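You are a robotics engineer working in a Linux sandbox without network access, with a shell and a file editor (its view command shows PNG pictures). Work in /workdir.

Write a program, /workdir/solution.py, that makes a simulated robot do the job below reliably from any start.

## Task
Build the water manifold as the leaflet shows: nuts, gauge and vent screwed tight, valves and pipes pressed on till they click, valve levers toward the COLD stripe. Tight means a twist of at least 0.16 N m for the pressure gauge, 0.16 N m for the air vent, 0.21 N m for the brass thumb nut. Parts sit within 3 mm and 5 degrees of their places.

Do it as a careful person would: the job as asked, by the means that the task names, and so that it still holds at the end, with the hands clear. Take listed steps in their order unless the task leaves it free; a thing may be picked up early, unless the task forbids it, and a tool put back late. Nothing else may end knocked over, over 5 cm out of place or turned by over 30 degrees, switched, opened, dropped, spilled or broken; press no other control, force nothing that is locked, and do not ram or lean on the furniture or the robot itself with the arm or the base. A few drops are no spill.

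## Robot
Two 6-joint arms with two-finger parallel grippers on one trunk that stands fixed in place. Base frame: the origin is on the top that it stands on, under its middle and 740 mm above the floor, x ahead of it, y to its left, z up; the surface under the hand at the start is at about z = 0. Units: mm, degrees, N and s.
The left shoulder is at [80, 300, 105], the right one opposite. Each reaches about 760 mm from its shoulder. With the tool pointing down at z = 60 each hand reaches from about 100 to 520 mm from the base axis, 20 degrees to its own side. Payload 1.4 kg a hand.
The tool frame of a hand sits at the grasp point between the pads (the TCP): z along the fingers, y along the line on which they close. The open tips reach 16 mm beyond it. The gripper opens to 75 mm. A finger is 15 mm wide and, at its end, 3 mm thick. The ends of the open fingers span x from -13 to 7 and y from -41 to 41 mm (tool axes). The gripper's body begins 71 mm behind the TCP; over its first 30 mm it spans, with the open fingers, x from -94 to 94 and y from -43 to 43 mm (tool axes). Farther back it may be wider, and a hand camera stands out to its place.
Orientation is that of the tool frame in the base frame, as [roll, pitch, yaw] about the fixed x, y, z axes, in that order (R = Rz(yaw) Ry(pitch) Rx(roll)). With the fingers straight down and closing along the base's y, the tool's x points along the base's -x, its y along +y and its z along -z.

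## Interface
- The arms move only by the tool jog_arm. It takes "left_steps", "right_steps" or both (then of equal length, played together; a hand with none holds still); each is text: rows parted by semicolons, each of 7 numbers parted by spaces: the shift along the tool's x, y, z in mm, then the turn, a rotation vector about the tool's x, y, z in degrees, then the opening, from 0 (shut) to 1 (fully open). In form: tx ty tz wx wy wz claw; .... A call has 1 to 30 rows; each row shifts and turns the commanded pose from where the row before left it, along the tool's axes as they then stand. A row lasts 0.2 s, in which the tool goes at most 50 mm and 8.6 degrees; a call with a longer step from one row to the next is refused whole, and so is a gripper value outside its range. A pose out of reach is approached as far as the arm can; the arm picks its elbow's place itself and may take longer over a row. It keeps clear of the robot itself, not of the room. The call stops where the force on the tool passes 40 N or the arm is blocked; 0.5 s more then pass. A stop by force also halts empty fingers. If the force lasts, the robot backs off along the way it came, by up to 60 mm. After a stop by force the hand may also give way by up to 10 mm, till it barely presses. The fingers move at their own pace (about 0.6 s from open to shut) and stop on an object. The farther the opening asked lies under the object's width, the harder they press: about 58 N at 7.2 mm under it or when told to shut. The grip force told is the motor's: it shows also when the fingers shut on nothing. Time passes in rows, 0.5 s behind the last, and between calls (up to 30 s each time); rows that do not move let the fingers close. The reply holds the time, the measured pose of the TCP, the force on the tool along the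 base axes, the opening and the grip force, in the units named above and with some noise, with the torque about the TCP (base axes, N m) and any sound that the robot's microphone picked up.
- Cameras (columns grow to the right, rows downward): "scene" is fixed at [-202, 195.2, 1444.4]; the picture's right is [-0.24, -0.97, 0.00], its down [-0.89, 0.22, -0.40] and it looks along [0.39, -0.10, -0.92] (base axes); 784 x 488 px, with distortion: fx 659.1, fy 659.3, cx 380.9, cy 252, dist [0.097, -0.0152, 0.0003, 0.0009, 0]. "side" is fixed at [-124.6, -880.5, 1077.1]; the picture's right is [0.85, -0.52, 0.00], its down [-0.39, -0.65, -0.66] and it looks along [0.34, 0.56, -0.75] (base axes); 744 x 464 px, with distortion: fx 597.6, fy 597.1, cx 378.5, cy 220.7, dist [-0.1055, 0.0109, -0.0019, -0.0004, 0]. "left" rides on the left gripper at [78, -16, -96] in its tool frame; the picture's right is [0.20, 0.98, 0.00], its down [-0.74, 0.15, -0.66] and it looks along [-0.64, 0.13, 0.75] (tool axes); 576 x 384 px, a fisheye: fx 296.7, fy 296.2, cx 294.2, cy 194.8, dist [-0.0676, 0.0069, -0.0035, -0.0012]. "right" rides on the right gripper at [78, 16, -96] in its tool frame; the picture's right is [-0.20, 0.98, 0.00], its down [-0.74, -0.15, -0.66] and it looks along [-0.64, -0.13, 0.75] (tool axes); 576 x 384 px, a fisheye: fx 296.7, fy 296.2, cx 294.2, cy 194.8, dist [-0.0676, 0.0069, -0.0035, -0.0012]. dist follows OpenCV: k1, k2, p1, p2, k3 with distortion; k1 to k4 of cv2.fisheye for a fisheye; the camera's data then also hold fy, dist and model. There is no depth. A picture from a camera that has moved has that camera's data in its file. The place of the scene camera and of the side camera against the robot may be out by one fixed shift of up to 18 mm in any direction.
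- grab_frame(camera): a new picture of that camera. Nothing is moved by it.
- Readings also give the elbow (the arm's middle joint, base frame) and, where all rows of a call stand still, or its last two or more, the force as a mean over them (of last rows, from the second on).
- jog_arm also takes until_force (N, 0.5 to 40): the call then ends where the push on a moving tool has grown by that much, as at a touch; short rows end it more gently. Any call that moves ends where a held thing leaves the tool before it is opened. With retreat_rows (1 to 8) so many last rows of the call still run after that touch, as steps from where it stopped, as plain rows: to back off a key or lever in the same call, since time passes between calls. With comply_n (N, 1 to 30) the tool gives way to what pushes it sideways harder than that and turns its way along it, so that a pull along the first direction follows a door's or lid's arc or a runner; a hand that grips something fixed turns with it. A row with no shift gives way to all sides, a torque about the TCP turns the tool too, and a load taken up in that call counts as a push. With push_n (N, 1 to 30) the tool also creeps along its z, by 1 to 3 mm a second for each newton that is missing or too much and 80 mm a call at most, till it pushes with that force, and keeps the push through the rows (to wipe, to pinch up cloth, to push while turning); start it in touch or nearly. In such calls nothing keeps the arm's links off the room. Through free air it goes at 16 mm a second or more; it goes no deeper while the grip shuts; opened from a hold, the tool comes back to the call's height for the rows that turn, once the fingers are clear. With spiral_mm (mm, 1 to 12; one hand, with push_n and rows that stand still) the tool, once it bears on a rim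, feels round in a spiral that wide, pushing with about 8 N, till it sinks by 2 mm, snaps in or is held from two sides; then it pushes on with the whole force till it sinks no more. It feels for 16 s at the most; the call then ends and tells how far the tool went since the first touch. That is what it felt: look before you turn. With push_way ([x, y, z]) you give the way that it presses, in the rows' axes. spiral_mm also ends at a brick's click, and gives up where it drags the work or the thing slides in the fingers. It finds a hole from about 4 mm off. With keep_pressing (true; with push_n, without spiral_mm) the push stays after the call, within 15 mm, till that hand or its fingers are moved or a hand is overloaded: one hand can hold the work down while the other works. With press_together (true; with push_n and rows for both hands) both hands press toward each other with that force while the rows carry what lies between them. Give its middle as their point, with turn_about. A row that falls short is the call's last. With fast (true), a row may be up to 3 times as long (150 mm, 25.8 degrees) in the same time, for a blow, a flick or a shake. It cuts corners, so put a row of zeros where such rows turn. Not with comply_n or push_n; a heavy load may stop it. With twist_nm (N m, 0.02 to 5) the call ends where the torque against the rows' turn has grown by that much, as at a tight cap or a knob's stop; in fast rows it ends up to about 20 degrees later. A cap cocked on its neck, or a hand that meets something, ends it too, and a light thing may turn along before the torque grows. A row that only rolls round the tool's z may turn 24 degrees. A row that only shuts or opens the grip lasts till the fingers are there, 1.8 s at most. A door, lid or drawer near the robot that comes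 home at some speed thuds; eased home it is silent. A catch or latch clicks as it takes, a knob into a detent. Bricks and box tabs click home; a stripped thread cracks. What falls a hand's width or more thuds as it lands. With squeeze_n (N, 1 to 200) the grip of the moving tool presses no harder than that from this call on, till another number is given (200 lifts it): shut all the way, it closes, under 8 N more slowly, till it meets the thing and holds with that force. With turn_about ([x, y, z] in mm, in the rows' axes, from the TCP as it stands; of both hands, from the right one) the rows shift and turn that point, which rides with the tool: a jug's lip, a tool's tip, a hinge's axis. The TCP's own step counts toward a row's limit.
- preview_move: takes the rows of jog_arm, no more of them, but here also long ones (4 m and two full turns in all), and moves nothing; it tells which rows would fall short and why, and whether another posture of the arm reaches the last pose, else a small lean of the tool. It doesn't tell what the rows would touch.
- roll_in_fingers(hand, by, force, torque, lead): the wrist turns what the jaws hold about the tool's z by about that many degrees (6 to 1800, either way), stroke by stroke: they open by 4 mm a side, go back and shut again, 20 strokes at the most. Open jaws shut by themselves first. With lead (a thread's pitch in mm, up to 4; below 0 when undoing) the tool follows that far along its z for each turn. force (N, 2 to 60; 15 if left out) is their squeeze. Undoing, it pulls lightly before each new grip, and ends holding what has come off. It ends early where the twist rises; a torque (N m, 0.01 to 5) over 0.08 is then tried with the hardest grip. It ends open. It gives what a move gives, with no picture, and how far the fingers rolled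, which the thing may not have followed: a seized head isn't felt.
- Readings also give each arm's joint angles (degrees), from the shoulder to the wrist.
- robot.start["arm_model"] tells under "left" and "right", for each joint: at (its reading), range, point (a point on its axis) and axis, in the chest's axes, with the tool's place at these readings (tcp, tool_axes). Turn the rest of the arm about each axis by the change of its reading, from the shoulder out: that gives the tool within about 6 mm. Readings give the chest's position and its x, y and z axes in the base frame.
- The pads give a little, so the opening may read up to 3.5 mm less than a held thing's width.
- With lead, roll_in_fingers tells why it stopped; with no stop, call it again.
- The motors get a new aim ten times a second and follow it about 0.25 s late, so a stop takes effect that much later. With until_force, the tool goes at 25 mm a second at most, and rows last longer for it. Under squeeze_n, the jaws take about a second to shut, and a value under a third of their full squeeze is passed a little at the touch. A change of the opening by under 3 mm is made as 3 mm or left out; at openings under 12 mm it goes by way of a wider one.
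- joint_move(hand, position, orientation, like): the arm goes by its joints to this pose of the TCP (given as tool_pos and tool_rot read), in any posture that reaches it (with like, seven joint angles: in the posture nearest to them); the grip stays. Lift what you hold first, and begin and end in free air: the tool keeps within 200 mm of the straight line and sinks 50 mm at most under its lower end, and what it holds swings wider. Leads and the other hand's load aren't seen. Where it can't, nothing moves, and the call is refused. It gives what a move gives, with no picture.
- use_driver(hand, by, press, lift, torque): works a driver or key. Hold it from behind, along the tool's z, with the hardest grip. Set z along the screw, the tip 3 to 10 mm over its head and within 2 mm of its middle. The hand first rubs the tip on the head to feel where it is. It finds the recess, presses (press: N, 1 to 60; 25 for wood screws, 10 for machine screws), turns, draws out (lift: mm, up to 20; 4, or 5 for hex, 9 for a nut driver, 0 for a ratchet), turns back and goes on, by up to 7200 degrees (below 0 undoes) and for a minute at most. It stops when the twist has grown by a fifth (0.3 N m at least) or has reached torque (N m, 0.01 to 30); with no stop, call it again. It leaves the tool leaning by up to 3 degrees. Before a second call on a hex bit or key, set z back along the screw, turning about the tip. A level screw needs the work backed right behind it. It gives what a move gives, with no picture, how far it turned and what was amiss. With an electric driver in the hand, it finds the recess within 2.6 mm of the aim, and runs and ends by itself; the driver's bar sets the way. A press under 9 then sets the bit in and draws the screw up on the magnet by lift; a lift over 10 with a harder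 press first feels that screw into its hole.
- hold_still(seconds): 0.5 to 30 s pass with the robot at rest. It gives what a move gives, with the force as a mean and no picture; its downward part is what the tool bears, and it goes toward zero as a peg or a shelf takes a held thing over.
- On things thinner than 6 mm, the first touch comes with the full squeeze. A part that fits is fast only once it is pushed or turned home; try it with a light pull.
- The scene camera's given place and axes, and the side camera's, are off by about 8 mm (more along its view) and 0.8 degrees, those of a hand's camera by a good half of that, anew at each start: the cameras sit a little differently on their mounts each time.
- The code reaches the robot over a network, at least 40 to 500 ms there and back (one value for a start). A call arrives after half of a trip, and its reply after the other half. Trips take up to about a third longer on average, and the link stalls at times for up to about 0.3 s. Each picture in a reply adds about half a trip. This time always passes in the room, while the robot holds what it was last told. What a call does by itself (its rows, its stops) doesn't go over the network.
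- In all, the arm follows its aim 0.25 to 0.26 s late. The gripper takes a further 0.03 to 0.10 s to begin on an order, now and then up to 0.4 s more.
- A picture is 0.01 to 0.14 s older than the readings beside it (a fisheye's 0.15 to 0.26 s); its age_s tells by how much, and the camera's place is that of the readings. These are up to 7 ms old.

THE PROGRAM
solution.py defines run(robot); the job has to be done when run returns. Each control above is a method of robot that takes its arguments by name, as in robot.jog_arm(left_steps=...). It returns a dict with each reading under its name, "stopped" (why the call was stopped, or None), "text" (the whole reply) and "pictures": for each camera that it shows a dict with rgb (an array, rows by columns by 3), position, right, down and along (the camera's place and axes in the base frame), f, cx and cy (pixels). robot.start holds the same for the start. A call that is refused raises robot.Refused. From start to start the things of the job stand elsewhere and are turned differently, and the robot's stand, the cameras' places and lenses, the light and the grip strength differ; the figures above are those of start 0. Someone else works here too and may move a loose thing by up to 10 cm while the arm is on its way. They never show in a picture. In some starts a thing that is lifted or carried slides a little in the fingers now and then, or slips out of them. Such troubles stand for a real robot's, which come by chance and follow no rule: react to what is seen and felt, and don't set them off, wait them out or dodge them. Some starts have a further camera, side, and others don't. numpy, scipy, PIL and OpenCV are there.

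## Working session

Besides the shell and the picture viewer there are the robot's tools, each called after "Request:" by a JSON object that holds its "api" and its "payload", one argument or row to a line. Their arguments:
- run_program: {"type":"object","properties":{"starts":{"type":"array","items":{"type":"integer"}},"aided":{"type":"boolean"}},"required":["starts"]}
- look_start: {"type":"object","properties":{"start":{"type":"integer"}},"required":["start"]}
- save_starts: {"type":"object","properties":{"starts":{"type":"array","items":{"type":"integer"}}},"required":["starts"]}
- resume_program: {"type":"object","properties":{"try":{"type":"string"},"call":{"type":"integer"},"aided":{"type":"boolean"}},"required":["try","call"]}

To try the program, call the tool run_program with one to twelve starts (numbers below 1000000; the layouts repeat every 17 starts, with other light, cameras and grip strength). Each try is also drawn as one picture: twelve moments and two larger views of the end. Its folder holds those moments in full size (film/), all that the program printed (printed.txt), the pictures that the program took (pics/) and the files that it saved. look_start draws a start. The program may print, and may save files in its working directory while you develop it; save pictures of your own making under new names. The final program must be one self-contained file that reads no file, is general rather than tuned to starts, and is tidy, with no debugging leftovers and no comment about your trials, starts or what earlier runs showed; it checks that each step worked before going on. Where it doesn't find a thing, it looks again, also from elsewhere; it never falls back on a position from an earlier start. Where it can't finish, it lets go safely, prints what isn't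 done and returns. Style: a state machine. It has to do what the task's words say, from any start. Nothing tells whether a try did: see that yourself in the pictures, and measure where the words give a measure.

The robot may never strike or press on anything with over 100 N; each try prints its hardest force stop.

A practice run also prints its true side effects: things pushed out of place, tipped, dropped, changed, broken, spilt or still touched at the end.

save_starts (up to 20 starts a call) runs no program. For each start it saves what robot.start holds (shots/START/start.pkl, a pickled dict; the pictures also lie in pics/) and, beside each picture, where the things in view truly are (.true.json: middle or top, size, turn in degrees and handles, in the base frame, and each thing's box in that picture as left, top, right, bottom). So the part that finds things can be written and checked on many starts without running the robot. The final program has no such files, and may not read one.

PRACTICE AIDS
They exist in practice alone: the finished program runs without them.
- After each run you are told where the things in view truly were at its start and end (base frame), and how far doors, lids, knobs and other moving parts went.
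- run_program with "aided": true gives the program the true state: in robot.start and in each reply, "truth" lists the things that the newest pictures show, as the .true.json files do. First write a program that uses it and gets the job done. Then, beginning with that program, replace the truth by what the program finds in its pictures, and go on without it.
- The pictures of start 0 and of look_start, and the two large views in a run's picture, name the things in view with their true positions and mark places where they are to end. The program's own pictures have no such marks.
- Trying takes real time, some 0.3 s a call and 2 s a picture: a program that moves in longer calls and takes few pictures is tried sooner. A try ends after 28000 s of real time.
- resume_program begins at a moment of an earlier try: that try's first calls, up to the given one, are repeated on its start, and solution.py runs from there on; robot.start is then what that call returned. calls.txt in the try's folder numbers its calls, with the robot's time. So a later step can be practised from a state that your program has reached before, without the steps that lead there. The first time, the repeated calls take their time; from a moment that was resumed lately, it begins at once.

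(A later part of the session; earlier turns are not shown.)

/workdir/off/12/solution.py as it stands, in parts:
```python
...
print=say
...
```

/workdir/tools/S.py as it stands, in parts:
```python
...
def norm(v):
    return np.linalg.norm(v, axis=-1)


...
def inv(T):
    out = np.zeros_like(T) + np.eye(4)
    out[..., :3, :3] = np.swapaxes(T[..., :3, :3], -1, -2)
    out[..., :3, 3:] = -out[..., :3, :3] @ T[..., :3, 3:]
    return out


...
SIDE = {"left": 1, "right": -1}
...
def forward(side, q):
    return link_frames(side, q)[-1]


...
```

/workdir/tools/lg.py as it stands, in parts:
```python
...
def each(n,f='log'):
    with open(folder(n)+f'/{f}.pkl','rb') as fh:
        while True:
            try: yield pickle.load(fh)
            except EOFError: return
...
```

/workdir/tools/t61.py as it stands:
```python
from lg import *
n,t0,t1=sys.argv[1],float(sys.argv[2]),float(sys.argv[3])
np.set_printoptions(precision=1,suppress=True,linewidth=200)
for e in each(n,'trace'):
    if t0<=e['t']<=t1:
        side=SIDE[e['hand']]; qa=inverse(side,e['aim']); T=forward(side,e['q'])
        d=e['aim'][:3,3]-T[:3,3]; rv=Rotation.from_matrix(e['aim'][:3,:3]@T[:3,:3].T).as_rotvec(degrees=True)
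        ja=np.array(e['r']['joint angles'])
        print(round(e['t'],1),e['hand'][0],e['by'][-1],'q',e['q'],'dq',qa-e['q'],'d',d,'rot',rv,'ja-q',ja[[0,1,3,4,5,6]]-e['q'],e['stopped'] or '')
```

```bash
cd /workdir/tools; python t61.py 015_start73 0 730 | grep " r " | cut -c1-200 | sed -E 's/ja-q.*\]//' | head -70
```

```text
6.9 r follow q [ -0.6 -35.5  95.5 -14.6  90.2  -0.1] dq [ 0.4  0.   0.  -0.8  0.2 -0.3] d [-1.6  0.8  2.6] rot [-0.1 -0.7 -0. ]  
42.3 r follow q [ 55.2  22.   65.9  67.6  90.9 107.5] dq [ 0.1  1.1 -1.7  1.1  0.2  0.3] d [ 1.2  2.  -0.4] rot [-0.5  0.2 -0.3]  
44.4 r follow q [45.6 27.  58.  74.7 76.  70.7] dq [-0.5  0.8 -1.   1.  -0.8 -0.7] d [ 1.3 -1.2 -0.8] rot [-0.   0.7  0.4]  
51.2 r follow q [ 58.9  20.5  70.2  70.1 101.6 -71.4] dq [ 0.1 -0.5 -0.2 -0.   0.2 -0.6] d [-0.1  0.4  4.8] rot [ 0.3 -0.6  0.6]  
52.9 r follow q [ 60.   19.6  71.7  69.3 103.8 -84.6] dq [ 0.5 -0.6 -0.1 -0.   0.7 -0.4] d [-1.6  1.   6.2] rot [ 0.2 -1.   0.6]  
54.9 r follow q [  59.4   19.9   69.7   70.2  104.  -100.4] dq [-0.1  1.5 -2.1  1.   0.3 -0.2] d [ 3.2  2.9 -0.7] rot [-0.7  0.   0. ]  
56.2 r follow q [  59.6   20.4   69.1   70.5  103.8 -100.3] dq [ 0.3  1.  -1.4  0.7 -0.3  0.4] d [-0.9  4.  -1.3] rot [-0.   0.5 -0. ]  
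77.0 r follow q [ -12.4    2.9   97.6   71.2  128.6 -110.8] dq [-0.4 -0.8  0.9 -0.2  0.6 -0.6] d [-4.8 -2.1  1.1] rot [-0.6  0.5 -0. ]  
82.9 r follow q [  0.8 -35.2  94.6 -15.1  90.4  -0.4] dq [-0.6 -0.3 -0.1 -0.3 -0.7  0.8] d [-4.1  0.2  2.8] rot [ 0.  -0.7  0.5]  
95.2 r follow q [-30.9  -5.3  95.9  60.8  56.7  83.5] dq [ 0.1  0.1  0.6  0.1 -0.4  0.7] d [-0.6  2.1 -3.1] rot [ 1.1  0.7 -0.2]  
100.5 r follow q [ 50.4  21.7  72.4  59.1  67.  105.7] dq [ 0.2  1.1 -1.1 -0.1  0.2 -0. ] d [ 1.9  4.6 -1.9] rot [-0.  -0.2  0.2]  
106.3 r follow q [-60.4  26.3  60.2  81.6  74.6 111.7] dq [-0.5  0.1  0.   0.4  0.2  0.2] d [-4.3 -2.1 -1.8] rot [ 0.4  0.5 -0.8]  
111.6 r follow q [  0.  -35.8  95.2 -14.2  90.1  -0.1] dq [ 0.2  0.3  0.3 -1.2  0.3 -0.3] d [ 1.7 -0.1  0.8] rot [-0.  -0.5 -0.2]  
156.7 r follow q [-82.1   8.2  70.2  71.2  72.  104. ] dq [ 0.3  0.8 -1.   0.3 -0.2  0.9] d [ 2.7 -2.6  0.7] rot [ 0.5 -0.6 -0.4]  
160.5 r follow q [-23.9   7.9  86.3  58.5  59.4  99.3] dq [ 0.7 -0.4  0.3 -0.7 -0.3 -0. ] d [0.9 5.3 2.7] rot [-0.1 -0.9  0.8]  
163.9 r follow q [-60.1  46.9  38.6  61.6  31.3  66.7] dq [ 0.   1.2 -1.2  0.1 -0.5 -0.3] d [ 1.7 -1.9 -3. ] rot [ 0.  -0.4  0.4]  
168.6 r follow q [58.6 16.6 75.2 65.5 79.9 99.6] dq [ 0.4 -0.2 -0.7  1.   0.5  0.6] d [-2.9 -0.8  3.6] rot [-0.3 -0.1 -0.3]  
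173.8 r follow q [ -0.8 -35.5  95.1 -14.6  89.9   0.4] dq [ 0.6  0.   0.4 -0.8  0.5 -0.8] d [ 0.5  0.4 -0.1] rot [-0.2 -0.3 -0.4]  
213.1 r follow q [-53.6  -6.1  97.3  85.3 122.9 -66. ] dq [ 0.   0.3  0.9  0.3  0.4 -0.2] d [-2.1  1.4 -3.7] rot [1.  1.3 0.1]  
218.1 r follow q [ -0.5 -34.9  94.3 -14.2  89.8   0.5] dq [ 0.7 -0.6  0.2 -1.2 -0.1 -0.1] d [-7.5  3.3  5.2] rot [-0.2 -1.6  0.7]  
588.1 r follow q [14.7 49.3 40.6 68.  86.7 -1.1] dq [ 0.3  1.  -1.9  1.2  0.1 -0.7] d [ 0.3  2.2 -0.1] rot [-0.4  0.1  0.9]  
590.5 r settle q [16.1 51.4 44.7 65.8 90.3  6. ] dq [ 0.4  1.5 -1.4  0.3  0.7  0. ] d [ 1.8  2.5 -6.2] rot [-0.7  0.2  0.2]  
592.9 r settle q [16.2 52.8 42.5 66.7 90.5  5.8] dq [ 0.4  0.8 -0.4 -0.2  0.6  0.1] d [ 0.9  2.3 -4.5] rot [-0.5  0.   0.1]  
594.1 r glide q [16.3 52.9 49.4 60.8 90.5  5.8] dq [ 0.2 -1.2  0.  -0.7  0.5  0.1] d [ 3.9  2.  11. ] rot [ 0.1 -2.  -0. ]  
595.1 r set_opening q [16.3 52.3 50.3 60.1 90.6  6.1] dq [ 0.3 -0.6 -0.9 -0.   0.4 -0.1] d [3.8 2.4 9.7] rot [ 0.  -1.6  0.3]  
596.6 r glide q [16.3 51.2 45.2 65.1 90.7  5.9] dq [ 0.2  0.4 -3.2  1.6  0.3 -0.6] d [ 3.8  1.7 10.9] rot [-0.1 -1.2  0.7]  
602.8 r follow q [ 44.5  39.7  49.7  84.1  72.7 -89.1] dq [ 0.4 -1.3  0.6 -0.5  0.1 -0.6] d [-2.1  2.1  7.3] rot [ 0.8 -1.1  1. ]  
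605.0 r settle q [ 46.2  41.7  53.8  80.4  74.4 -86.3] dq [ 0.3  0.5  0.1 -0.3  0.8  0. ] d [ 0.8  0.4 -4. ] rot [-0.8 -0.4  0.2]  
607.4 r settle q [ 46.   41.7  54.1  80.2  74.6 -86.8] dq [ 0.4  0.7 -0.3 -0.1  0.9  0.4] d [ 0.1  1.5 -4. ] rot [-0.9 -0.4  0. ]  
609.1 r glide q [ 46.   41.5  56.6  77.7  74.6 -86.4] dq [ 0.2  0.5  1.  -1.   0.8 -0.1] d [ 0.5 -0.5 -8.7] rot [-1.  -0.2  0.3]  
614.9 r sweep q [ 46.6  41.   57.6  77.9 103.2  93.3] dq [ 0.1  0.7 -1.   0.4 -0.   0.5] d [ 1.1  2.  -0.4] rot [ 0.1 -0.  -0.4]  
616.0 r glide q [ 46.6  41.2  57.2  78.5 103.1  93.3] dq [ 0.1  0.2 -2.3  1.4  0.   0.2] d [1.  2.5 8.7] rot [ 0.5 -0.5 -0.1]  
617.0 r relax q [ 46.5  41.3  57.   78.4 103.2  93.5] dq [ 0.  -0.1  0.2  0.1 -0.  -0.1] d [-1.2 -0.6  0.1] rot [-0.1  0.1  0.2]  
618.0 r set_opening q [ 46.5  41.2  57.5  78.3 103.1  93.4] dq [ 0.1 -0.  -0.3  0.3  0.  -0. ] d [-0.4  0.6  1.7] rot [ 0.1 -0.1  0.1]  
619.8 r glide q [ 46.5  38.   55.1  80.9 102.9  93.4] dq [ 0.1 -0.6 -0.5 -0.1  0.3 -0.1] d [1.4 1.4 6.9] rot [ 0.7 -1.   0.1]  
623.9 r follow q [ -1.3 -35.2  94.9 -14.   89.3   1. ] dq [ 1.  -0.2  0.6 -1.4  0.3 -1.4] d [-2.3  2.6  1.9] rot [-0.7 -1.  -0.2]  
726.3 r follow q [  3.   44.2  51.9  76.1  85.8 -34.6] dq [-0.1  2.5 -5.3  2.4  0.2 -1. ] d [ 8.3 -2.   4.2] rot [-0.3 -0.5  0.8]  
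728.5 r settle q [  3.8  43.1  62.6  68.3  85.9 -32.9] dq [-0.1  2.  -4.1  1.4  1.2  0. ] d [10.  -3.7  3.1] rot [-1.2 -0.8 -0.3]  
```

```bash
cd /workdir/tools; cat > t62.py <<'EOF'
from lg import *
np.set_printoptions(precision=1,suppress=True,linewidth=200)
for d in sorted(glob.glob('/workdir/runs/01[345]_start*')):
    n=d.split('/')[-1]
    try: tr=list(each(n,'trace'))
    except Exception: continue
    blocks=[]
    for e in tr:
        if not blocks or blocks[-1][0]['hand']!=e['hand']: blocks.append([])
        blocks[-1].append(e)
    pend={'left':0,'right':0}
    for b in blocks:
        h=b[0]['hand']; o='left' if h=='right' else 'right'
        ds=[]
        for e in b:
            if e['stopped'] or e['by'][-1]=='anchor': break
            if e['by'][-1] in('follow','settle'):
                T=forward(SIDE[h],e['q']); ds.append((inv(T)@e['aim'])[:3,3])
        if len(ds)>=3 and pend[h]: print(n,h,round(b[0]['t']),'other stops',pend[h],'n',len(ds),'mean d (tool)',np.mean(ds,0))
        if any(e['stopped'] or e['by'][-1]=='anchor' for e in b): pend[h]=0
        pend[o]+=sum(bool(e['stopped']) for e in b)
EOF
python t62.py; grep -h "commanded" /workdir/runs/015_start73/say.txt | head -3; python - <<'EOF'
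from lg import *
for e in each('015_start73','trace'):
    if e['stopped']: print(e['text']); break
EOF
```

```text
013_start51 right 582 other stops 3 n 20 mean d (tool) [-2.4  1.  -0.4]
013_start52 right 748 other stops 3 n 15 mean d (tool) [ 1.6 -0.5  0.1]
013_start53 right 499 other stops 2 n 4 mean d (tool) [-0.8  0.3  0.9]
013_start65 right 264 other stops 1 n 14 mean d (tool) [-1.8  1.9 -5.7]
013_start65 right 436 other stops 1 n 14 mean d (tool) [-1.4 -0.4  0.4]
013_start65 left 700 other stops 1 n 15 mean d (tool) [ 1.1  0.6 -2.9]
015_start69 right 710 other stops 2 n 5 mean d (tool) [-0.7 -0.9  1.3]
015_start69 right 748 other stops 2 n 10 mean d (tool) [ 0.3 -0.4  4.1]
015_start73 right 588 other stops 7 n 7 mean d (tool) [-1.   0.9  1.9]
015_start73 right 726 other stops 13 n 22 mean d (tool) [-3.9 -1.4 -1. ]
015_start74 left 701 other stops 4 n 10 mean d (tool) [-1.3 -0.3  2.3]
015_start74 right 910 other stops 7 n 15 mean d (tool) [ 0.9  0.3 -5.4]
015_start76 left 706 other stops 1 n 6 mean d (tool) [-0.3 -1.7  1.3]
015_start76 left 759 other stops 1 n 4 mean d (tool) [ 5.  -4.   3.7]
015_start76 left 797 other stops 1 n 5 mean d (tool) [ 3.1 -1.4  2.2]
015_start76 left 868 other stops 1 n 5 mean d (tool) [ 1.   3.2 -0.9]
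015_start76 left 911 other stops 1 n 4 mean d (tool) [0.9 0.4 6.1]
015_start84 right 790 other stops 1 n 3 mean d (tool) [-3.1  6.2 -3.9]
015_start84 left 884 other stops 1 n 18 mean d (tool) [-2.3  1.4  0.6]
[448]    ! ['screw_down', 'probing', 'sweep'] stopped in row 8 (left hand): the torque grew by the amount asked; the commanded pose is now the measured one
[511]    ! ['screw_down', 'probing', 'sweep'] stopped in row 8 (left hand): the torque grew by the amount asked; the commanded pose is now the measured one
[543]    ! ['screw_down', 'probing', 'sweep'] stopped in row 8 (left hand): the torque grew by the amount asked; the commanded pose is now the measured one
['stopped in row 8 (left hand): the torque grew by the amount asked; the commanded pose is now the measured one']
```

```bash
cd /workdir/tools; cat > t63.py <<'EOF'
from lg import *
np.set_printoptions(precision=1,suppress=True,linewidth=200)
for d in sorted(glob.glob('/workdir/runs/01[345]_start*')):
    n=d.split('/')[-1]
    try: tr=list(each(n,'trace'))
    except Exception: continue
    blocks=[]
    for e in tr:
        if not blocks or blocks[-1][0]['hand']!=e['hand']: blocks.append([])
        blocks[-1].append(e)
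    pend={'left':0,'right':0}; last={}
    for b in blocks:
        h=b[0]['hand']; o='left' if h=='right' else 'right'
        ds=[]
        if pend[h] and h in last:
            E=forward(SIDE[h],last[h]['q'])@inv(last[h]['aim'])
            for e in b:
                if e['stopped'] or e['by'][-1]=='anchor': break
                if e['by'][-1] in('follow','settle'):
                    T=forward(SIDE[h],e['q']); ds.append(np.r_[(e['aim']-T)[:2,3],(E@e['aim']-T)[:2,3]])
        if len(ds)>=3: print(n,h,round(b[0]['t']),'other stops',pend[h],'n',len(ds),'as believed',np.mean(ds,0)[:2],'if reset once',np.mean(ds,0)[2:])
        pend[h]=0; last[h]=b[-1]
        pend[o]+=sum(bool(e['stopped']) for e in b)
EOF
python t63.py
```

```text
013_start51 right 582 other stops 3 n 20 as believed [-4.3  3.7] if reset once [-3.6  1.9]
013_start52 right 748 other stops 3 n 15 as believed [2. 1.] if reset once [-2.8 -0.5]
013_start53 right 499 other stops 2 n 4 as believed [-1.1  0.7] if reset once [-2.9 -1.2]
013_start65 right 264 other stops 1 n 14 as believed [5.3 0.5] if reset once [-3.4  2.6]
013_start65 left 700 other stops 1 n 15 as believed [-1.4  1.6] if reset once [-2.5 -2. ]
015_start69 right 710 other stops 2 n 5 as believed [3.8 0.5] if reset once [-2.1  1.4]
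015_start73 right 588 other stops 7 n 7 as believed [-0.1  1.9] if reset once [-3.4 -1.4]
015_start73 right 726 other stops 6 n 22 as believed [ 8.  -3.7] if reset once [0.1 0.8]
015_start74 left 701 other stops 4 n 10 as believed [1.7 2.3] if reset once [-6.  -1.3]
015_start74 right 910 other stops 7 n 15 as believed [ 4.2 -0.8] if reset once [-4.5 -0.2]
015_start76 left 706 other stops 1 n 6 as believed [ 3.6 -4.4] if reset once [-0.2 -3.3]
015_start84 right 790 other stops 1 n 3 as believed [3.9 4.8] if reset once [-1.2  1.1]
015_start84 left 884 other stops 1 n 18 as believed [ 7.6 -0.8] if reset once [-2.1  0.7]
```

```bash
cd /workdir/tools; cat > t64.py <<'EOF'
from lg import *
np.set_printoptions(precision=1,suppress=True,linewidth=200)
for d in sorted(glob.glob('/workdir/runs/01[345]_start*')):
    n=d.split('/')[-1]
    try: tr=list(each(n,'trace'))
    except Exception: continue
    for i,e in enumerate(tr):
        if e['by'][-1]=='anchor':
            h=e['hand']; ds=[]; do=[]
            for x in tr[i+1:]:
                if x['stopped'] or x['by'][-1]=='anchor': break
                if x['by'][-1] in('follow','settle'): (ds if x['hand']==h else do).append((x['aim']-forward(SIDE[x['hand']],x['q']))[:3,3])
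            print(n,h,round(e['t']),'dt',round(e['t']-tr[i-1]['t'],1),'moved',e['q']-tr[i-1]['q'],len(ds),np.mean(ds,0) if ds else '',len(do),np.mean(do,0) if do else '',[t[:90] for t in e['text']])
# baseline
ds=[]
for d in sorted(glob.glob('/workdir/runs/01[345]_start*')):
    try: tr=list(each(d.split('/')[-1],'trace'))
    except Exception: continue
    one=[]
    for x in tr:
        if x['stopped'] or x['by'][-1]=='anchor': break
        if x['by'][-1] in('follow','settle'): one.append((x['aim']-forward(SIDE[x['hand']],x['q']))[:3,3])
    if len(one)>10: ds.append(np.mean(one,0))
print('baseline',np.mean(ds,0),np.std(ds,0))
EOF
python t64.py | cut -c1-220
```

```text
015_start69 right 800 dt 1.0 moved [-0.1  0.   0.   0.3 -0.   0. ] 12 [ 0.6  0.1 -0.5] 3 [ 0.8 -2.5 -4.3] []
015_start71 right 283 dt 1.1 moved [ 0.1  0.4  1.2 -0.3  0.1  0. ] 49 [ 0.3  0.8 -3.9] 0  []
015_start76 right 609 dt 0.9 moved [ 0.1 -0.   0.  -0.   0.1 -0. ] 10 [-0.6  0.5 -1.3] 0  ['stops so far: 1']
baseline [ 0.6 -1.3 -0.6] [7.3 7.8 2.7]
```

```bash
cd /workdir/tools; cat > t65.py <<'EOF'
from lg import *
np.set_printoptions(precision=1,suppress=True,linewidth=200)
A=[]
for d in sorted(glob.glob('/workdir/runs/01[345]_start*')):
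    n=d.split('/')[-1]
    try: tr=list(each(n,'trace'))
    except Exception: continue
    for i,e in enumerate(tr):
        if e['by'][-1]=='settle' and not e['stopped']:
            dd=(e['aim']-forward(SIDE[e['hand']],e['q']))[:3,3]
            A.append(np.r_[dd,norm(dd[:2])])
            if norm(dd[:2])>6: print(n,round(e['t']),e['hand'],e['by'][-3:],dd,e['q'],e['r']['grip_width'])
A=np.array(A); print(len(A),np.percentile(A[:,3],[50,90,97,99]))
EOF
python t65.py | cut -c1-200 | tail -60; cat ../src/04_parts.py | sed -n 1,241p
```

```text
013_start56 400 left ['enter', 'peck', 'settle'] [-20.3  13.1  -8.3] [38.9 50.  38.9 81.7 98.9 87.7] 26.7
013_start56 406 left ['enter', 'peck', 'settle'] [-20.3  12.5  -4.8] [38.8 50.4 38.7 81.8 98.8 87.9] 26.7
013_start56 409 left ['enter', 'peck', 'settle'] [-21.4  13.9 -10.8] [38.9 49.8 38.2 81.7 98.8 88.1] 26.7
013_start56 419 left ['enter', 'peck', 'settle'] [-77.4  55.1 -33. ] [ 39.   56.5  24.   75.2 100.   82.8] 26.7
013_start56 422 left ['enter', 'peck', 'settle'] [-82.7  59.1 -27.9] [38.9 49.9 37.7 72.2 99.7 82.9] 26.7
013_start58 270 left ['enter', 'peck', 'settle'] [ 7.4 -5.6 18.1] [  68.5   54.9   38.5   79.1   99.1 -109.6] 25.7
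013_start58 272 left ['enter', 'peck', 'settle'] [ 7.9 -5.2 11.7] [  68.5   54.4   38.3   79.1   99.  -109.5] 25.7
013_start60 235 left ['enter', 'peck', 'settle'] [ 4.6 -7.5  5.6] [ 24.8   3.2 117.8  54.3  78.6 113.3] 25.7
013_start60 238 left ['enter', 'peck', 'settle'] [ 2.3 -6.6 -0.1] [ 24.9   2.7 117.5  54.3  79.  113.3] 25.7
013_start60 244 left ['enter', 'peck', 'settle'] [ 3.6 -7.8  6.4] [ 24.7   3.9 118.5  53.9  78.8 113.9] 25.7
013_start60 246 left ['enter', 'peck', 'settle'] [ 3.4 -7.6  4.4] [ 24.7   3.2 118.3  54.   78.7 113.4] 25.7
013_start61 252 left ['enter', 'peck', 'settle'] [ 7.9 -6.   4.9] [  0.   -8.  126.8  63.3  89.9 114.6] 25.7
013_start61 255 left ['enter', 'peck', 'settle'] [ 7.5 -5.6  4. ] [  0.2  -8.  126.7  63.4  90.1 115. ] 25.7
013_start65 267 right ['pick', 'take', 'settle'] [ 8.5 -1.5 -2.9] [  63.9   52.    43.5   80.    89.7 -110.8] 45.1
013_start65 269 right ['pick', 'take', 'settle'] [ 8.6 -1.8 -5. ] [  63.6   52.3   42.2   80.5   89.7 -110.9] 45.1
013_start65 310 right ['enter', 'peck', 'settle'] [ 6.1 -0.8  5.4] [52.8 31.  78.2 69.3 90.3 51.4] 25.9
013_start65 320 right ['enter', 'peck', 'settle'] [6.3 2.1 7.5] [52.5 30.9 79.1 68.7 90.6 51.3] 25.9
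013_start65 454 right ['enter', 'peck', 'settle'] [ 5.8 -1.4 -0.9] [36.1 44.1 52.1 83.1 89.5 59.5] 25.0
013_start65 457 right ['enter', 'peck', 'settle'] [ 6.3 -0.9 -2.8] [35.8 44.4 50.7 83.9 89.4 58.9] 25.0
013_start65 462 right ['enter', 'peck', 'settle'] [ 5.7 -2.  -2.6] [35.7 45.3 49.3 84.4 89.5 59.1] 25.0
013_start65 470 right ['enter', 'peck', 'settle'] [ 6.9 -2.3 -1.4] [35.6 45.  50.1 84.1 89.7 59. ] 25.0
013_start65 472 right ['enter', 'peck', 'settle'] [ 6.7 -2.  -0.8] [35.4 45.3 49.6 84.4 89.5 59.3] 25.0
013_start65 496 right ['fasten', 'screw_down', 'settle'] [ 5.6 -3.5 -3.6] [  44.4   37.    60.4   83.8   84.7 -113. ] 48.0
015_start69 751 right ['pick', 'take', 'settle'] [ 2.   6.5 -5.6] [ 17.5  46.4  54.2  78.   89.6 -43.6] 40.0
015_start69 754 right ['pick', 'take', 'settle'] [ 1.9  7.3 -6.2] [ 17.6  47.   52.9  78.5  89.7 -44.1] 40.0
015_start69 799 right ['carry', 'set_down', 'settle'] [ -3.8  -7.8 -29.4] [ 85.2 -12.7 144.1  -0.5 133.2  35.7] 28.8
015_start71 316 right ['pick', 'take', 'settle'] [ -1.2   8.9 -53.2] [-55.4  51.2  50.4  30.1  92.4  -2.2] 75.0
015_start72 306 left ['enter', 'peck', 'settle'] [ 7.1 -9.8  4.2] [ 28.9   0.5 118.   54.3  73.6 -59.7] 25.8
015_start72 308 left ['enter', 'peck', 'settle'] [ 7.1 -9.5  4.2] [ 29.1   0.4 118.4  53.9  74.  -59.7] 25.8
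015_start73 728 right ['pick', 'take', 'settle'] [10.  -3.7  3.1] [  3.8  43.1  62.6  68.3  85.9 -32.9] 61.0
015_start73 731 right ['pick', 'take', 'settle'] [ 8.2 -4.9  0.7] [  3.8  43.9  60.4  69.4  86.4 -32.9] 61.0
015_start73 750 right ['pick', 'take', 'settle'] [ 9.1 -4.   0.4] [  6.3  45.3  58.7  75.  107.3  58.1] 50.0
015_start73 753 right ['pick', 'take', 'settle'] [10.2 -4.8  1.6] [  6.3  46.3  57.3  75.9 107.6  57.9] 50.0
015_start73 773 right ['pick', 'take', 'settle'] [ 8.4 -3.9 -0.8] [-2.5 44.6 60.1 72.5 88.2 41.2] 49.6
015_start73 775 right ['pick', 'take', 'settle'] [ 8.2 -2.1 -1. ] [-2.8 45.3 58.6 73.2 88.5 40.9] 49.6
015_start73 791 right ['carry', 'set_down', 'settle'] [ 9.6 -6.4 -4.9] [ 78.8  -7.6 132.   51.7  88.5 -64. ] 28.6
015_start73 813 right ['pick', 'take', 'settle'] [ 7.7 -5.4 -6.3] [ 39.4   1.1 135.   59.8  56.   62.8] 49.6
015_start73 816 right ['pick', 'take', 'settle'] [ 8.6 -4.6 -5.5] [ 38.9   1.7 134.5  60.2  57.   62.5] 49.6
015_start73 829 right ['carry', 'set_down', 'settle'] [ 8.9 -1.  -4.9] [ 79.1  13.1 127.  -23.2  92.    5.1] 28.9
015_start73 873 left ['enter', 'peck', 'settle'] [-9.5  2.4 -4.3] [30.9 43.4 46.8 83.  97.5 85.2] 28.4
015_start74 962 right ['enter', 'peck', 'settle'] [6.  0.6 0.2] [  59.2   21.7   86.2   73.1   87.9 -114.3] 38.9
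015_start74 965 right ['enter', 'peck', 'settle'] [6.9 1.1 2.1] [  59.3   22.3   85.5   73.5   88.4 -114.3] 38.9
015_start74 970 right ['enter', 'peck', 'settle'] [7.2 0.8 2. ] [  59.1   22.5   84.8   73.9   88.3 -114.3] 38.9
015_start74 973 right ['enter', 'peck', 'settle'] [6.4 0.8 1.9] [  58.9   22.7   84.4   74.1   88.4 -114.2] 38.9
015_start75 258 left ['enter', 'peck', 'settle'] [ 6.4 -5.5 19.2] [  68.4   53.8   41.7   77.1   99.  -109.4] 25.7
015_start78 199 left ['enter', 'peck', 'settle'] [ 9.1 -6.2  5.3] [ -0.   -9.  127.2  62.9  90.  114.6] 25.7
015_start78 202 left ['enter', 'peck', 'settle'] [ 8.2 -7.1  5.1] [ -0.4  -8.9 127.3  62.6  90.  114. ] 25.7
015_start78 268 right ['carry', 'set_down', 'settle'] [2.2 6.4 3. ] [ 48.8   0.3 127.   52.3  88.5 107. ] 25.7
015_start80 896 right ['enter', 'peck', 'settle'] [4.6 4.  0.5] [  55.6    8.6  102.6   66.    89.2 -112.1] 39.2
015_start80 900 right ['enter', 'peck', 'settle'] [4.3 4.4 0.8] [  55.6    8.9  102.3   66.3   89.4 -112.3] 39.2
015_start84 888 left ['pick', 'take', 'settle'] [ 9.2 -0.9 -0.2] [ 13.2  -4.1 120.1  66.4  90.  -46.1] 44.5
015_start84 890 left ['pick', 'take', 'settle'] [ 8.7 -0.3 -0.2] [ 13.4  -3.8 119.2  65.8  90.3 -45.9] 44.5
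015_start84 904 left ['enter', 'peck', 'settle'] [ 8.1 -1.2 -3. ] [44.6 15.1 89.8 76.6 88.5 44.7] 24.1
015_start84 906 left ['enter', 'peck', 'settle'] [ 8.5 -1.1 -2.3] [44.7 15.6 89.  76.5 89.3 45. ] 24.1
015_start84 913 left ['enter', 'peck', 'settle'] [ 8.3 -1.9 -1.3] [44.2 15.6 89.  76.1 89.2 44.5] 24.1
015_start84 916 left ['enter', 'peck', 'settle'] [ 9.3 -2.1 -0.5] [44.3 15.7 88.9 76.2 89.4 44.7] 24.1
015_start84 940 left ['pick', 'take', 'settle'] [10.4 -0.5 -4. ] [ 71.8   5.7 115.6  59.4  88.2 -63. ] 58.0
015_start84 943 left ['pick', 'take', 'settle'] [11.3 -0.6 -3.1] [ 71.7   6.2 115.4  58.7  89.1 -62.8] 58.0
015_start84 968 left ['carry', 'set_down', 'settle'] [ 8.6 -2.9 -4.9] [-86.2   8.  117.8  54.9  93.5  63.4] 37.2
826 [ 1.9  5.6  9.8 19.9]


# ------------------------------------------------------------------------------------- parts

ALONG_X, ALONG_Y = turn("y", 90), turn("x", -90)
SADDLE_X, BAR_Y, SADDLE_FLOOR, STUD_TOP = 128.0, 37.5, 16.0, 67.0
STUB_XS, NIPPLE_X = (-84.0, -28.0, 28.0), 84.0
FINGER_SECTIONS = ((16, 5.0, 5.8, -4.0, 0.0, 2.8), (12.5, 8.5, 5.6, -9.6, 0.2, 3.8),
                   (-8.4, 10.3, 5.4, -27.7, 0.8, 7.5), (-21.2, 6.0, 5.6, -39.7, 1.8, 12.3),
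                   (-48, 6.1, 5.5, -63.9, 3.5, 23.8), (-62, 8.0, 7.5, -70.0, 3.5, 45.0))


def finger_corners(opening, s):
    """The four corners of each section of one finger, in the tool's frame."""
    return np.array([[(front, s * (opening / 2 + inner), z), (edge, s * (opening / 2 + outer), z),
                      (back, s * (opening / 2 + inner + 2), z), (back, s * (opening / 2 + inner), z)]
                     for z, front, edge, back, inner, outer in FINGER_SECTIONS])


@functools.cache
def gripper_solids(opening):
    solids = [box((-94, 2), (-48, 48), (-100, -60), BLACK, traced=False)]
    for s in (-1, 1):
        solids += [Solid(np.vstack(pair), BLACK, traced=k < 4)
                   for k, pair in enumerate(itertools.pairwise(finger_corners(opening, s)))]
    return solids


ARM_SOLIDS = [[box(*spans, BLACK, traced=False)] for spans in (
    ((-45, 65), (-45, 45), (-100, 45)), ((-45, 45), (-48, 48), (-45, 305)), ((-100, 40), (-45, 45), (-40, 285)),
    ((-45, 45), (-50, 50), (-40, 110)), ((-100, 5), (-50, 50), (-190, -50)), ((0, 100), (-40, 40), (-125, -85)))]
STAND = [drum(125, (0, 40), BLACK, shift(-5), 12, traced=False),
         *(box((5, 105), (s * 195, s * 405), (0, 8), BLACK, traced=False) for s in (-1, 1)),
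         *(drum(110, (0, 150), BLACK, shift(60, s * 300), 12, traced=False) for s in (-1, 1))]


def arm_bodies(side, q):
    """Rough boxes round the links of an arm, to know what it hides in a picture."""
    frames = link_frames(side, q)
    return list(zip([*ARM_SOLIDS, gripper_solids(75)], frames[:4] + 3 * frames[6:]))


def either_way(*tilts):
    return sorted({s * tilt for s in (-1, 1) for tilt in tilts})


def grips(point, spins, tilts, width, depth=6.0, cost=0.0, frame=np.eye(4)):
    """Grips round a point of a part, from above its z axis or tilted about the closing line.

    The point lies between the pads by the given depth beyond the TCP; with no depth, the lowest
    corner of the fingertips is level with it.
    """
    spin, tilt = grid(spins, tilts).T
    poses = shift(*point) @ frame @ turn("z", spin) @ turn("y", 180 - tilt) @ shift(1.0, 0.0, -(depth or 12))
    if depth is None:
        poses[:, 2, 3] += point[2] - apply(poses, finger_corners(width, 1).reshape(-1, 3))[..., 2].min(1)
    return [(T, width, cost) for T in poses]


class Kind:
    """A sort of part: its shape, the ways it can lie and be gripped, and the turns that don't matter.

    A rest is its pose when it lies at the table's origin, and a lean one in which it is propped up.
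    Marks are the places of its colours by which it is first noticed. A stop is a pose in which it
    may be let go on the table, with the rest that it then comes to. A two-faced part looks the same
    when it is turned over, but need not fit that way, so it is kept the way up in which it came.
    """

    def __init__(self, name, solids, rests, marks, holds=(), spins=1, two_faced=False, yaw_step=15, leans=(),
                 stops=None, weight=0.9):
        self.name, self.solids, self.marks, self.weight = name, solids, marks, weight
        self.rests, self.plain_rests = [*rests, *leans], len(rests)
        self.stops = stops or [(rest, rest) for rest in rests[:2]]
        self.round, self.yaw_step = spins > 2, yaw_step
        corners = np.vstack([solid.points for solid in solids])
        self.middle = (corners.min(0) + corners.max(0)) / 2
        self.top, self.radius = corners[:, 2].max(), norm(corners - self.middle).max()
        self.symmetries = turn("z", np.arange(spins) * 360 / spins)
        self.over = turned_about(self.middle * UP, (0, 180, 0))
        self.likenesses = np.concatenate([self.symmetries] + [self.symmetries @ self.over] * two_faced)
        self.grips, self.widths, self.grip_costs = (np.array([hold[k] for hold in holds]) for k in range(3))
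        self.skin = Skin(solids, np.clip(self.radius / 11, 2.2, 5.0))
        self.hull = thinned(np.vstack([corners, self.skin.points]), 9.0)

    def resting(self, T):
        """The plain rest on the table that is nearest to a pose, and whether it is close to it."""
        spun = T @ turn("z", heading(T[2, :2]) + 180) if self.round and abs(T[2, 2]) < 0.97 else T
        poses, rests = spun @ self.likenesses, np.array(self.rests[:self.plain_rests])
        leans = angle_between(poses[:, None, 2, :3], rests[:, 2, :3])
        i, j = np.unravel_index(leans.argmin(), leans.shape)
        middle = apply(T, self.middle)
        level = turned_about(middle, swing(poses[i, :3, :3] @ rests[j, 2, :3], UP)) @ T
        drop = middle[2] - apply(rests[j], self.middle)[2]
        return shift(z=-drop) @ level, leans[i, j] < 7 and abs(drop) < 3.5


def end_to_end(length, cost):
    """Grips on both ends of a round part that lies on its side."""
    return grips((0, 0, length / 2), (90, 270), (0,), length, 10, cost, turn("y", -90))


def lying(height, middle, roll=0.0):
    """The rest of a part whose z axis lies level, along the table's x."""
    return shift(z=height) @ turn("x", roll) @ ALONG_X @ shift(z=-middle)


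def on_table(solids, T):
    """The pose raised or lowered until the solids just touch the table."""
    return shift(z=-min(apply(T, solid.points)[:, 2].min() for solid in solids)) @ T


def plate_kind():
    """The plate's x runs toward the inlets and its y toward the HOT stripe."""
    solids = [box((-169.5, 169.5), (-77.8, 77.8), (5, 6), GREY),
              box((-95, 95), (59.1, 75), (6, 6.3), RED),
              box((-95, 95), (-75, -59.1), (6, 6.3), BLUE)]
    for x in (-SADDLE_X, SADDLE_X):
        def prism(section):
            return Solid([(x + dx, y, z) for dx in (-10.9, 10.9) for y, z in section], BLACK)

        block = (23.6, SADDLE_FLOOR), (23.6, 36), (19.6, 40)
        post = (51.4, SADDLE_FLOOR), (51.4, 36), (55.5, 40), (61.8, 40), (61.8, SADDLE_FLOOR)
        solids += [box((x - 10.9, x + 10.9), (-61.8, 61.8), (6, SADDLE_FLOOR), BLACK),
                   prism([(s * y, z) for s in (-1, 1) for y, z in block]),
                   drum(8, (40, STUD_TOP), GREY, shift(x))]
        for s in (-1, 1):
            solids.append(prism([(s * y, z) for y, z in post]))
            solids += [box((x + k * 12, x + k * 15.8), (s * 56.3, s * 61.8), (30, 49.7), BLACK)
                       for k in (-1, 1)]
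    marks = [(colour, (x, y, 6)) for colour, y in ((RED, 67), (BLUE, -67)) for x in (-50, -25, 0, 25, 50)]
    return Kind("plate", solids, [np.eye(4)], marks, yaw_step=4)


def bar_kind(colour):
    axis = shift(z=15.2) @ ALONG_X
    solids = [box((-145.3, 145.3), (-12.4, 12.4), (2.6, 27.3), WOOD, traced=False),
              box((-145.3, 145.3), (-12.4, 12.4), (27.3, 27.8), GREY),
              drum(24.3, (-153.9, -145.3), BRASS, axis, 6), drum(24.3, (145.3, 151.2), BRASS, axis, 6),
              drum(18.2, (151.2, 172.3), COPPER, axis), drum(11.6, (34.6, 43), BRASS, shift(NIPPLE_X))]
    solids += [box((s * 104.1, s * 115.8), (-14.9, 14.9), (0, 30.3), colour) for s in (-1, 1)]
    solids += [drum(22.6, (27.8, 34.6), BRASS, shift(x), 6, 30) for x in (*STUB_XS, NIPPLE_X)]
    for x in STUB_XS:
        solids += [drum(15.7, (34.6, 52.6), COPPER, shift(x)), drum((15.7, 13), (52.6, 54), COPPER, shift(x)),
                   drum(8.4, (54, 54.2), BLACK, shift(x))]
    holds = [hold for x, cost in ((4, 0), (-22, 3), (30, 3), (-50, 10), (56, 10))
             for hold in grips((x, 0, 14), (0, 180), range(-30, 31, 10), 25, cost=cost)]
    holds += [hold for s in (-1, 1) for hold in grips((0, 3 * s, 15.2), (0, 180), (-20, 0, 20), 25, 12, 6,
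                                                     turn("x", -90 * s))]
    rests = [on_table(solids, turn("x", roll)) for roll in (0, -90, 90)]
    stops = [(on_table(solids, turn("x", roll)), rests[0]) for roll in (0, -32, 32)]
    return Kind(f"{NAMES[colour]} bar", solids, rests, [(colour, (x, 0, 25)) for x in (-110, 110)],
                holds, yaw_step=3, stops=stops, weight=5.3)


def clamp_kind():
    solids = [box((-10.95, 10.95), (-60.8, 60.8), (0, 11.7), BLACK)]
    places = ((0, 0), (-14, 4), (14, 4), (-30, 16), (30, 16))
    holds = [hold for y, cost in places for hold in grips((0, y, 2.5), (90,), range(-40, 41, 10), 22, None, cost)]
    holds += [hold for y, cost in places
              for hold in grips((-1, y, 5.85), (90, 270), (-30, -15, 0, 15, 30), 12, 16, cost, turn("y", -90))]
    rests = [np.eye(4), shift(z=11) @ ALONG_X @ shift(z=-6)]
    leans = [on_table(solids, turn("x", lean)) for lean in (-30, -14, 14, 30)]
    stops = [(rests[0], rests[0]), (on_table(solids, turn("y", 47)), shift(-4))]
    return Kind("clamp", solids, rests, [(BLACK, (0, 0, 6))], holds, 2, True, 6, leans, stops)


def nut_kind():
    solids = [drum(27.2, (0.1, 13.9), BRASS), drum(7.5, (-0.1, 14.1), BLACK, traced=False)]
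    holds = grips((0, 0, 3.5), (0,), either_way(0, 5, 10, 20, 30, 40), 28, None)
    holds += grips((0, 0, 7), (0,), either_way(55, 60), 28, 10, 4) + end_to_end(14, 6)
    return Kind("nut", solids, [np.eye(4), lying(14, 7)], [(BRASS, (0, 0, 7))], holds, 24, True,
                stops=[(np.eye(4), np.eye(4))])


def gauge_kind():
    solids = [drum(21.5, (0, 14.6), BRASS), drum(39.2, (14.6, 34.6), BLACK, traced=0.3),
              drum(36.3, (34.6, 34.8), GREY)]
    holds = grips((0, 0, 26), (0,), range(-60, 61, 5), 40, 8)
    holds += grips((0, 0, 24), (0,), either_way(75, 90), 40, 8, 2)
    holds += grips((0, 0, 21), (0,), either_way(120, 130, 140, 150), 40, 9, 2)
    holds += end_to_end(35, 6)
    rests = [np.eye(4), lying(20, 24), shift(z=35) @ turn("y", 180)]
    return Kind("gauge", solids, rests, [(GREY, (0, 0, 35)), (BRASS, (0, 0, 7)), (BLACK, (0, 0, 24))], holds, 24,
                leans=[on_table(solids, turn("y", 58))])


def vent_kind():
    solids = [drum(20.8, (0, 15.2), BRASS), drum(29.4, (15.2, 43.6), BRASS),
              drum((29.4, 26.8), (43.6, 44.8), BRASS), drum(10.2, (44.8, 54.4), RED)]
    holds = grips((0, 0, 36), (0,), range(-60, 61, 5), 30, 7)
    holds += grips((0, 0, 30), (0,), either_way(75, 90, 105, 120, 135), 30)
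    holds += [hold for z in (21, 30, 39) for hold in grips((0, 0, z), (0,), either_way(75, 90, 105), 30, 11, 8)]
    holds += end_to_end(54, 6)
    leans = [shift(z=19) @ turn("y", lean) @ shift(z=-28) for lean in (70, 105)]
    return Kind("vent", solids, [np.eye(4), lying(15, 28)], [(BRASS, (0, 0, 26))], holds, 24, leans=leans)


def valve_kind(colour):
    """A valve's lever lies toward its -y, where the camera is to see it. It comes lying with its x up."""
    solids = [drum(24.4, (0.7, 55.3), BRASS), drum(25.2, (2.4, 7.2), colour), drum(25.2, (48.8, 53.6), colour),
              drum(15, (0.6, 55.4), WOOD, traced=False), drum(9.7, (-19, -12), BRASS, shift(z=28) @ ALONG_Y, 12),
              Solid([(s * x, y, 28 + k * z) for s in (-1, 1) for k in (-1, 1) for y in (-24.2, -18.9)
                     for x, z in ((6, 13), (3.3, 15.7))], colour)]
    holds = [hold for spin, cost in ((90, 0), (70, 1), (110, 1))
             for hold in grips((0, 0, 44), (spin,), range(-30, 31, 10), 25, 4, cost)]
    holds += grips((0, -6.2, 36), (0, 180), range(-30, 31, 10), 37.5, cost=2)
    for roll in (-15, 15):
        for z, tilts in ((36, (*range(30, 61, 5), 75, 90)), (20, (105, 120, 135, 150))):
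            holds += grips((0, 0, z), (0, 180), either_way(*tilts), 38.5, 8.5, 2, turn("z", roll) @ shift(y=-6.6))
        for tilts, depth, cost in (((0, 15, 28, 36, 44), 12, 4), ((42, 47, 51), 17, 12), ((45, 48, 50), 20, 24)):
            holds += grips((0, 0, 28), (90, 270), either_way(*tilts), 56, depth, cost,
                           turn("z", roll) @ turn("y", 6 * roll))
    over = turned_about((0, 0, 28), (0, 180, 0))
    rests = [np.eye(4), lying(12.5, 28, 15) @ over]
    return Kind(f"{NAMES[colour]} valve", solids, rests, [(BRASS, (0, 0, 28))], holds, 1, True,
                stops=[(rest, rest) for rest in (*rests, over)])


@functools.cache
def rack_kind(holes):
    """The rack with pipes in these holes."""
    pipes = [drum(15.7, (38, 87), colour, shift(x, y)) for colour, x, y in holes]
    return Kind("rack", RACK_WOOD + pipes, [np.eye(4)], [(colour, (x, y, 65)) for colour, x, y in holes[:3]],
                yaw_step=5)


def pipe_kind(colour):
    holds = [hold for z in (48, 62) for hold in grips((0, 0, z), (0,), range(-60, 61, 10), 16, 4)]
    holds += grips((0, 0, 48), (0,), either_way(50, 60, 75, 90), 16, 9, 2)
    return Kind(f"{NAMES[colour]} pipe", [drum(15.7, (0.1, 79.9), colour)], [np.eye(4), lying(8, 40)],
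                [(colour, (0, 0, 40))], holds, 24, True, 10, weight=0.1)


NAMES = {RED: "red", BLUE: "blue"}
RACK_HOLES = tuple((colour, x, y) for colour, y in ((RED, 24), (BLUE, -24)) for x in (-55, 0, 55))
RACK_WOOD = [box((-82, 155), (-48, 76), (0, 8), WOOD, traced=False),
             box((-81, 81), (-45, 45), (8, 38), WOOD, traced=False),
             *(drum(12, (8, 22), WOOD, shift(125, y), 8, traced=False) for y in (-16, 44))]
PLATE, CLAMP, NUT, GAUGE, VENT = plate_kind(), clamp_kind(), nut_kind(), gauge_kind(), vent_kind()
BARS, VALVES, PIPES = ({colour: make(colour) for colour in NAMES} for make in (bar_kind, valve_kind, pipe_kind))
SMALL_KINDS = [CLAMP, NUT, GAUGE, VENT, *VALVES.values()]
```

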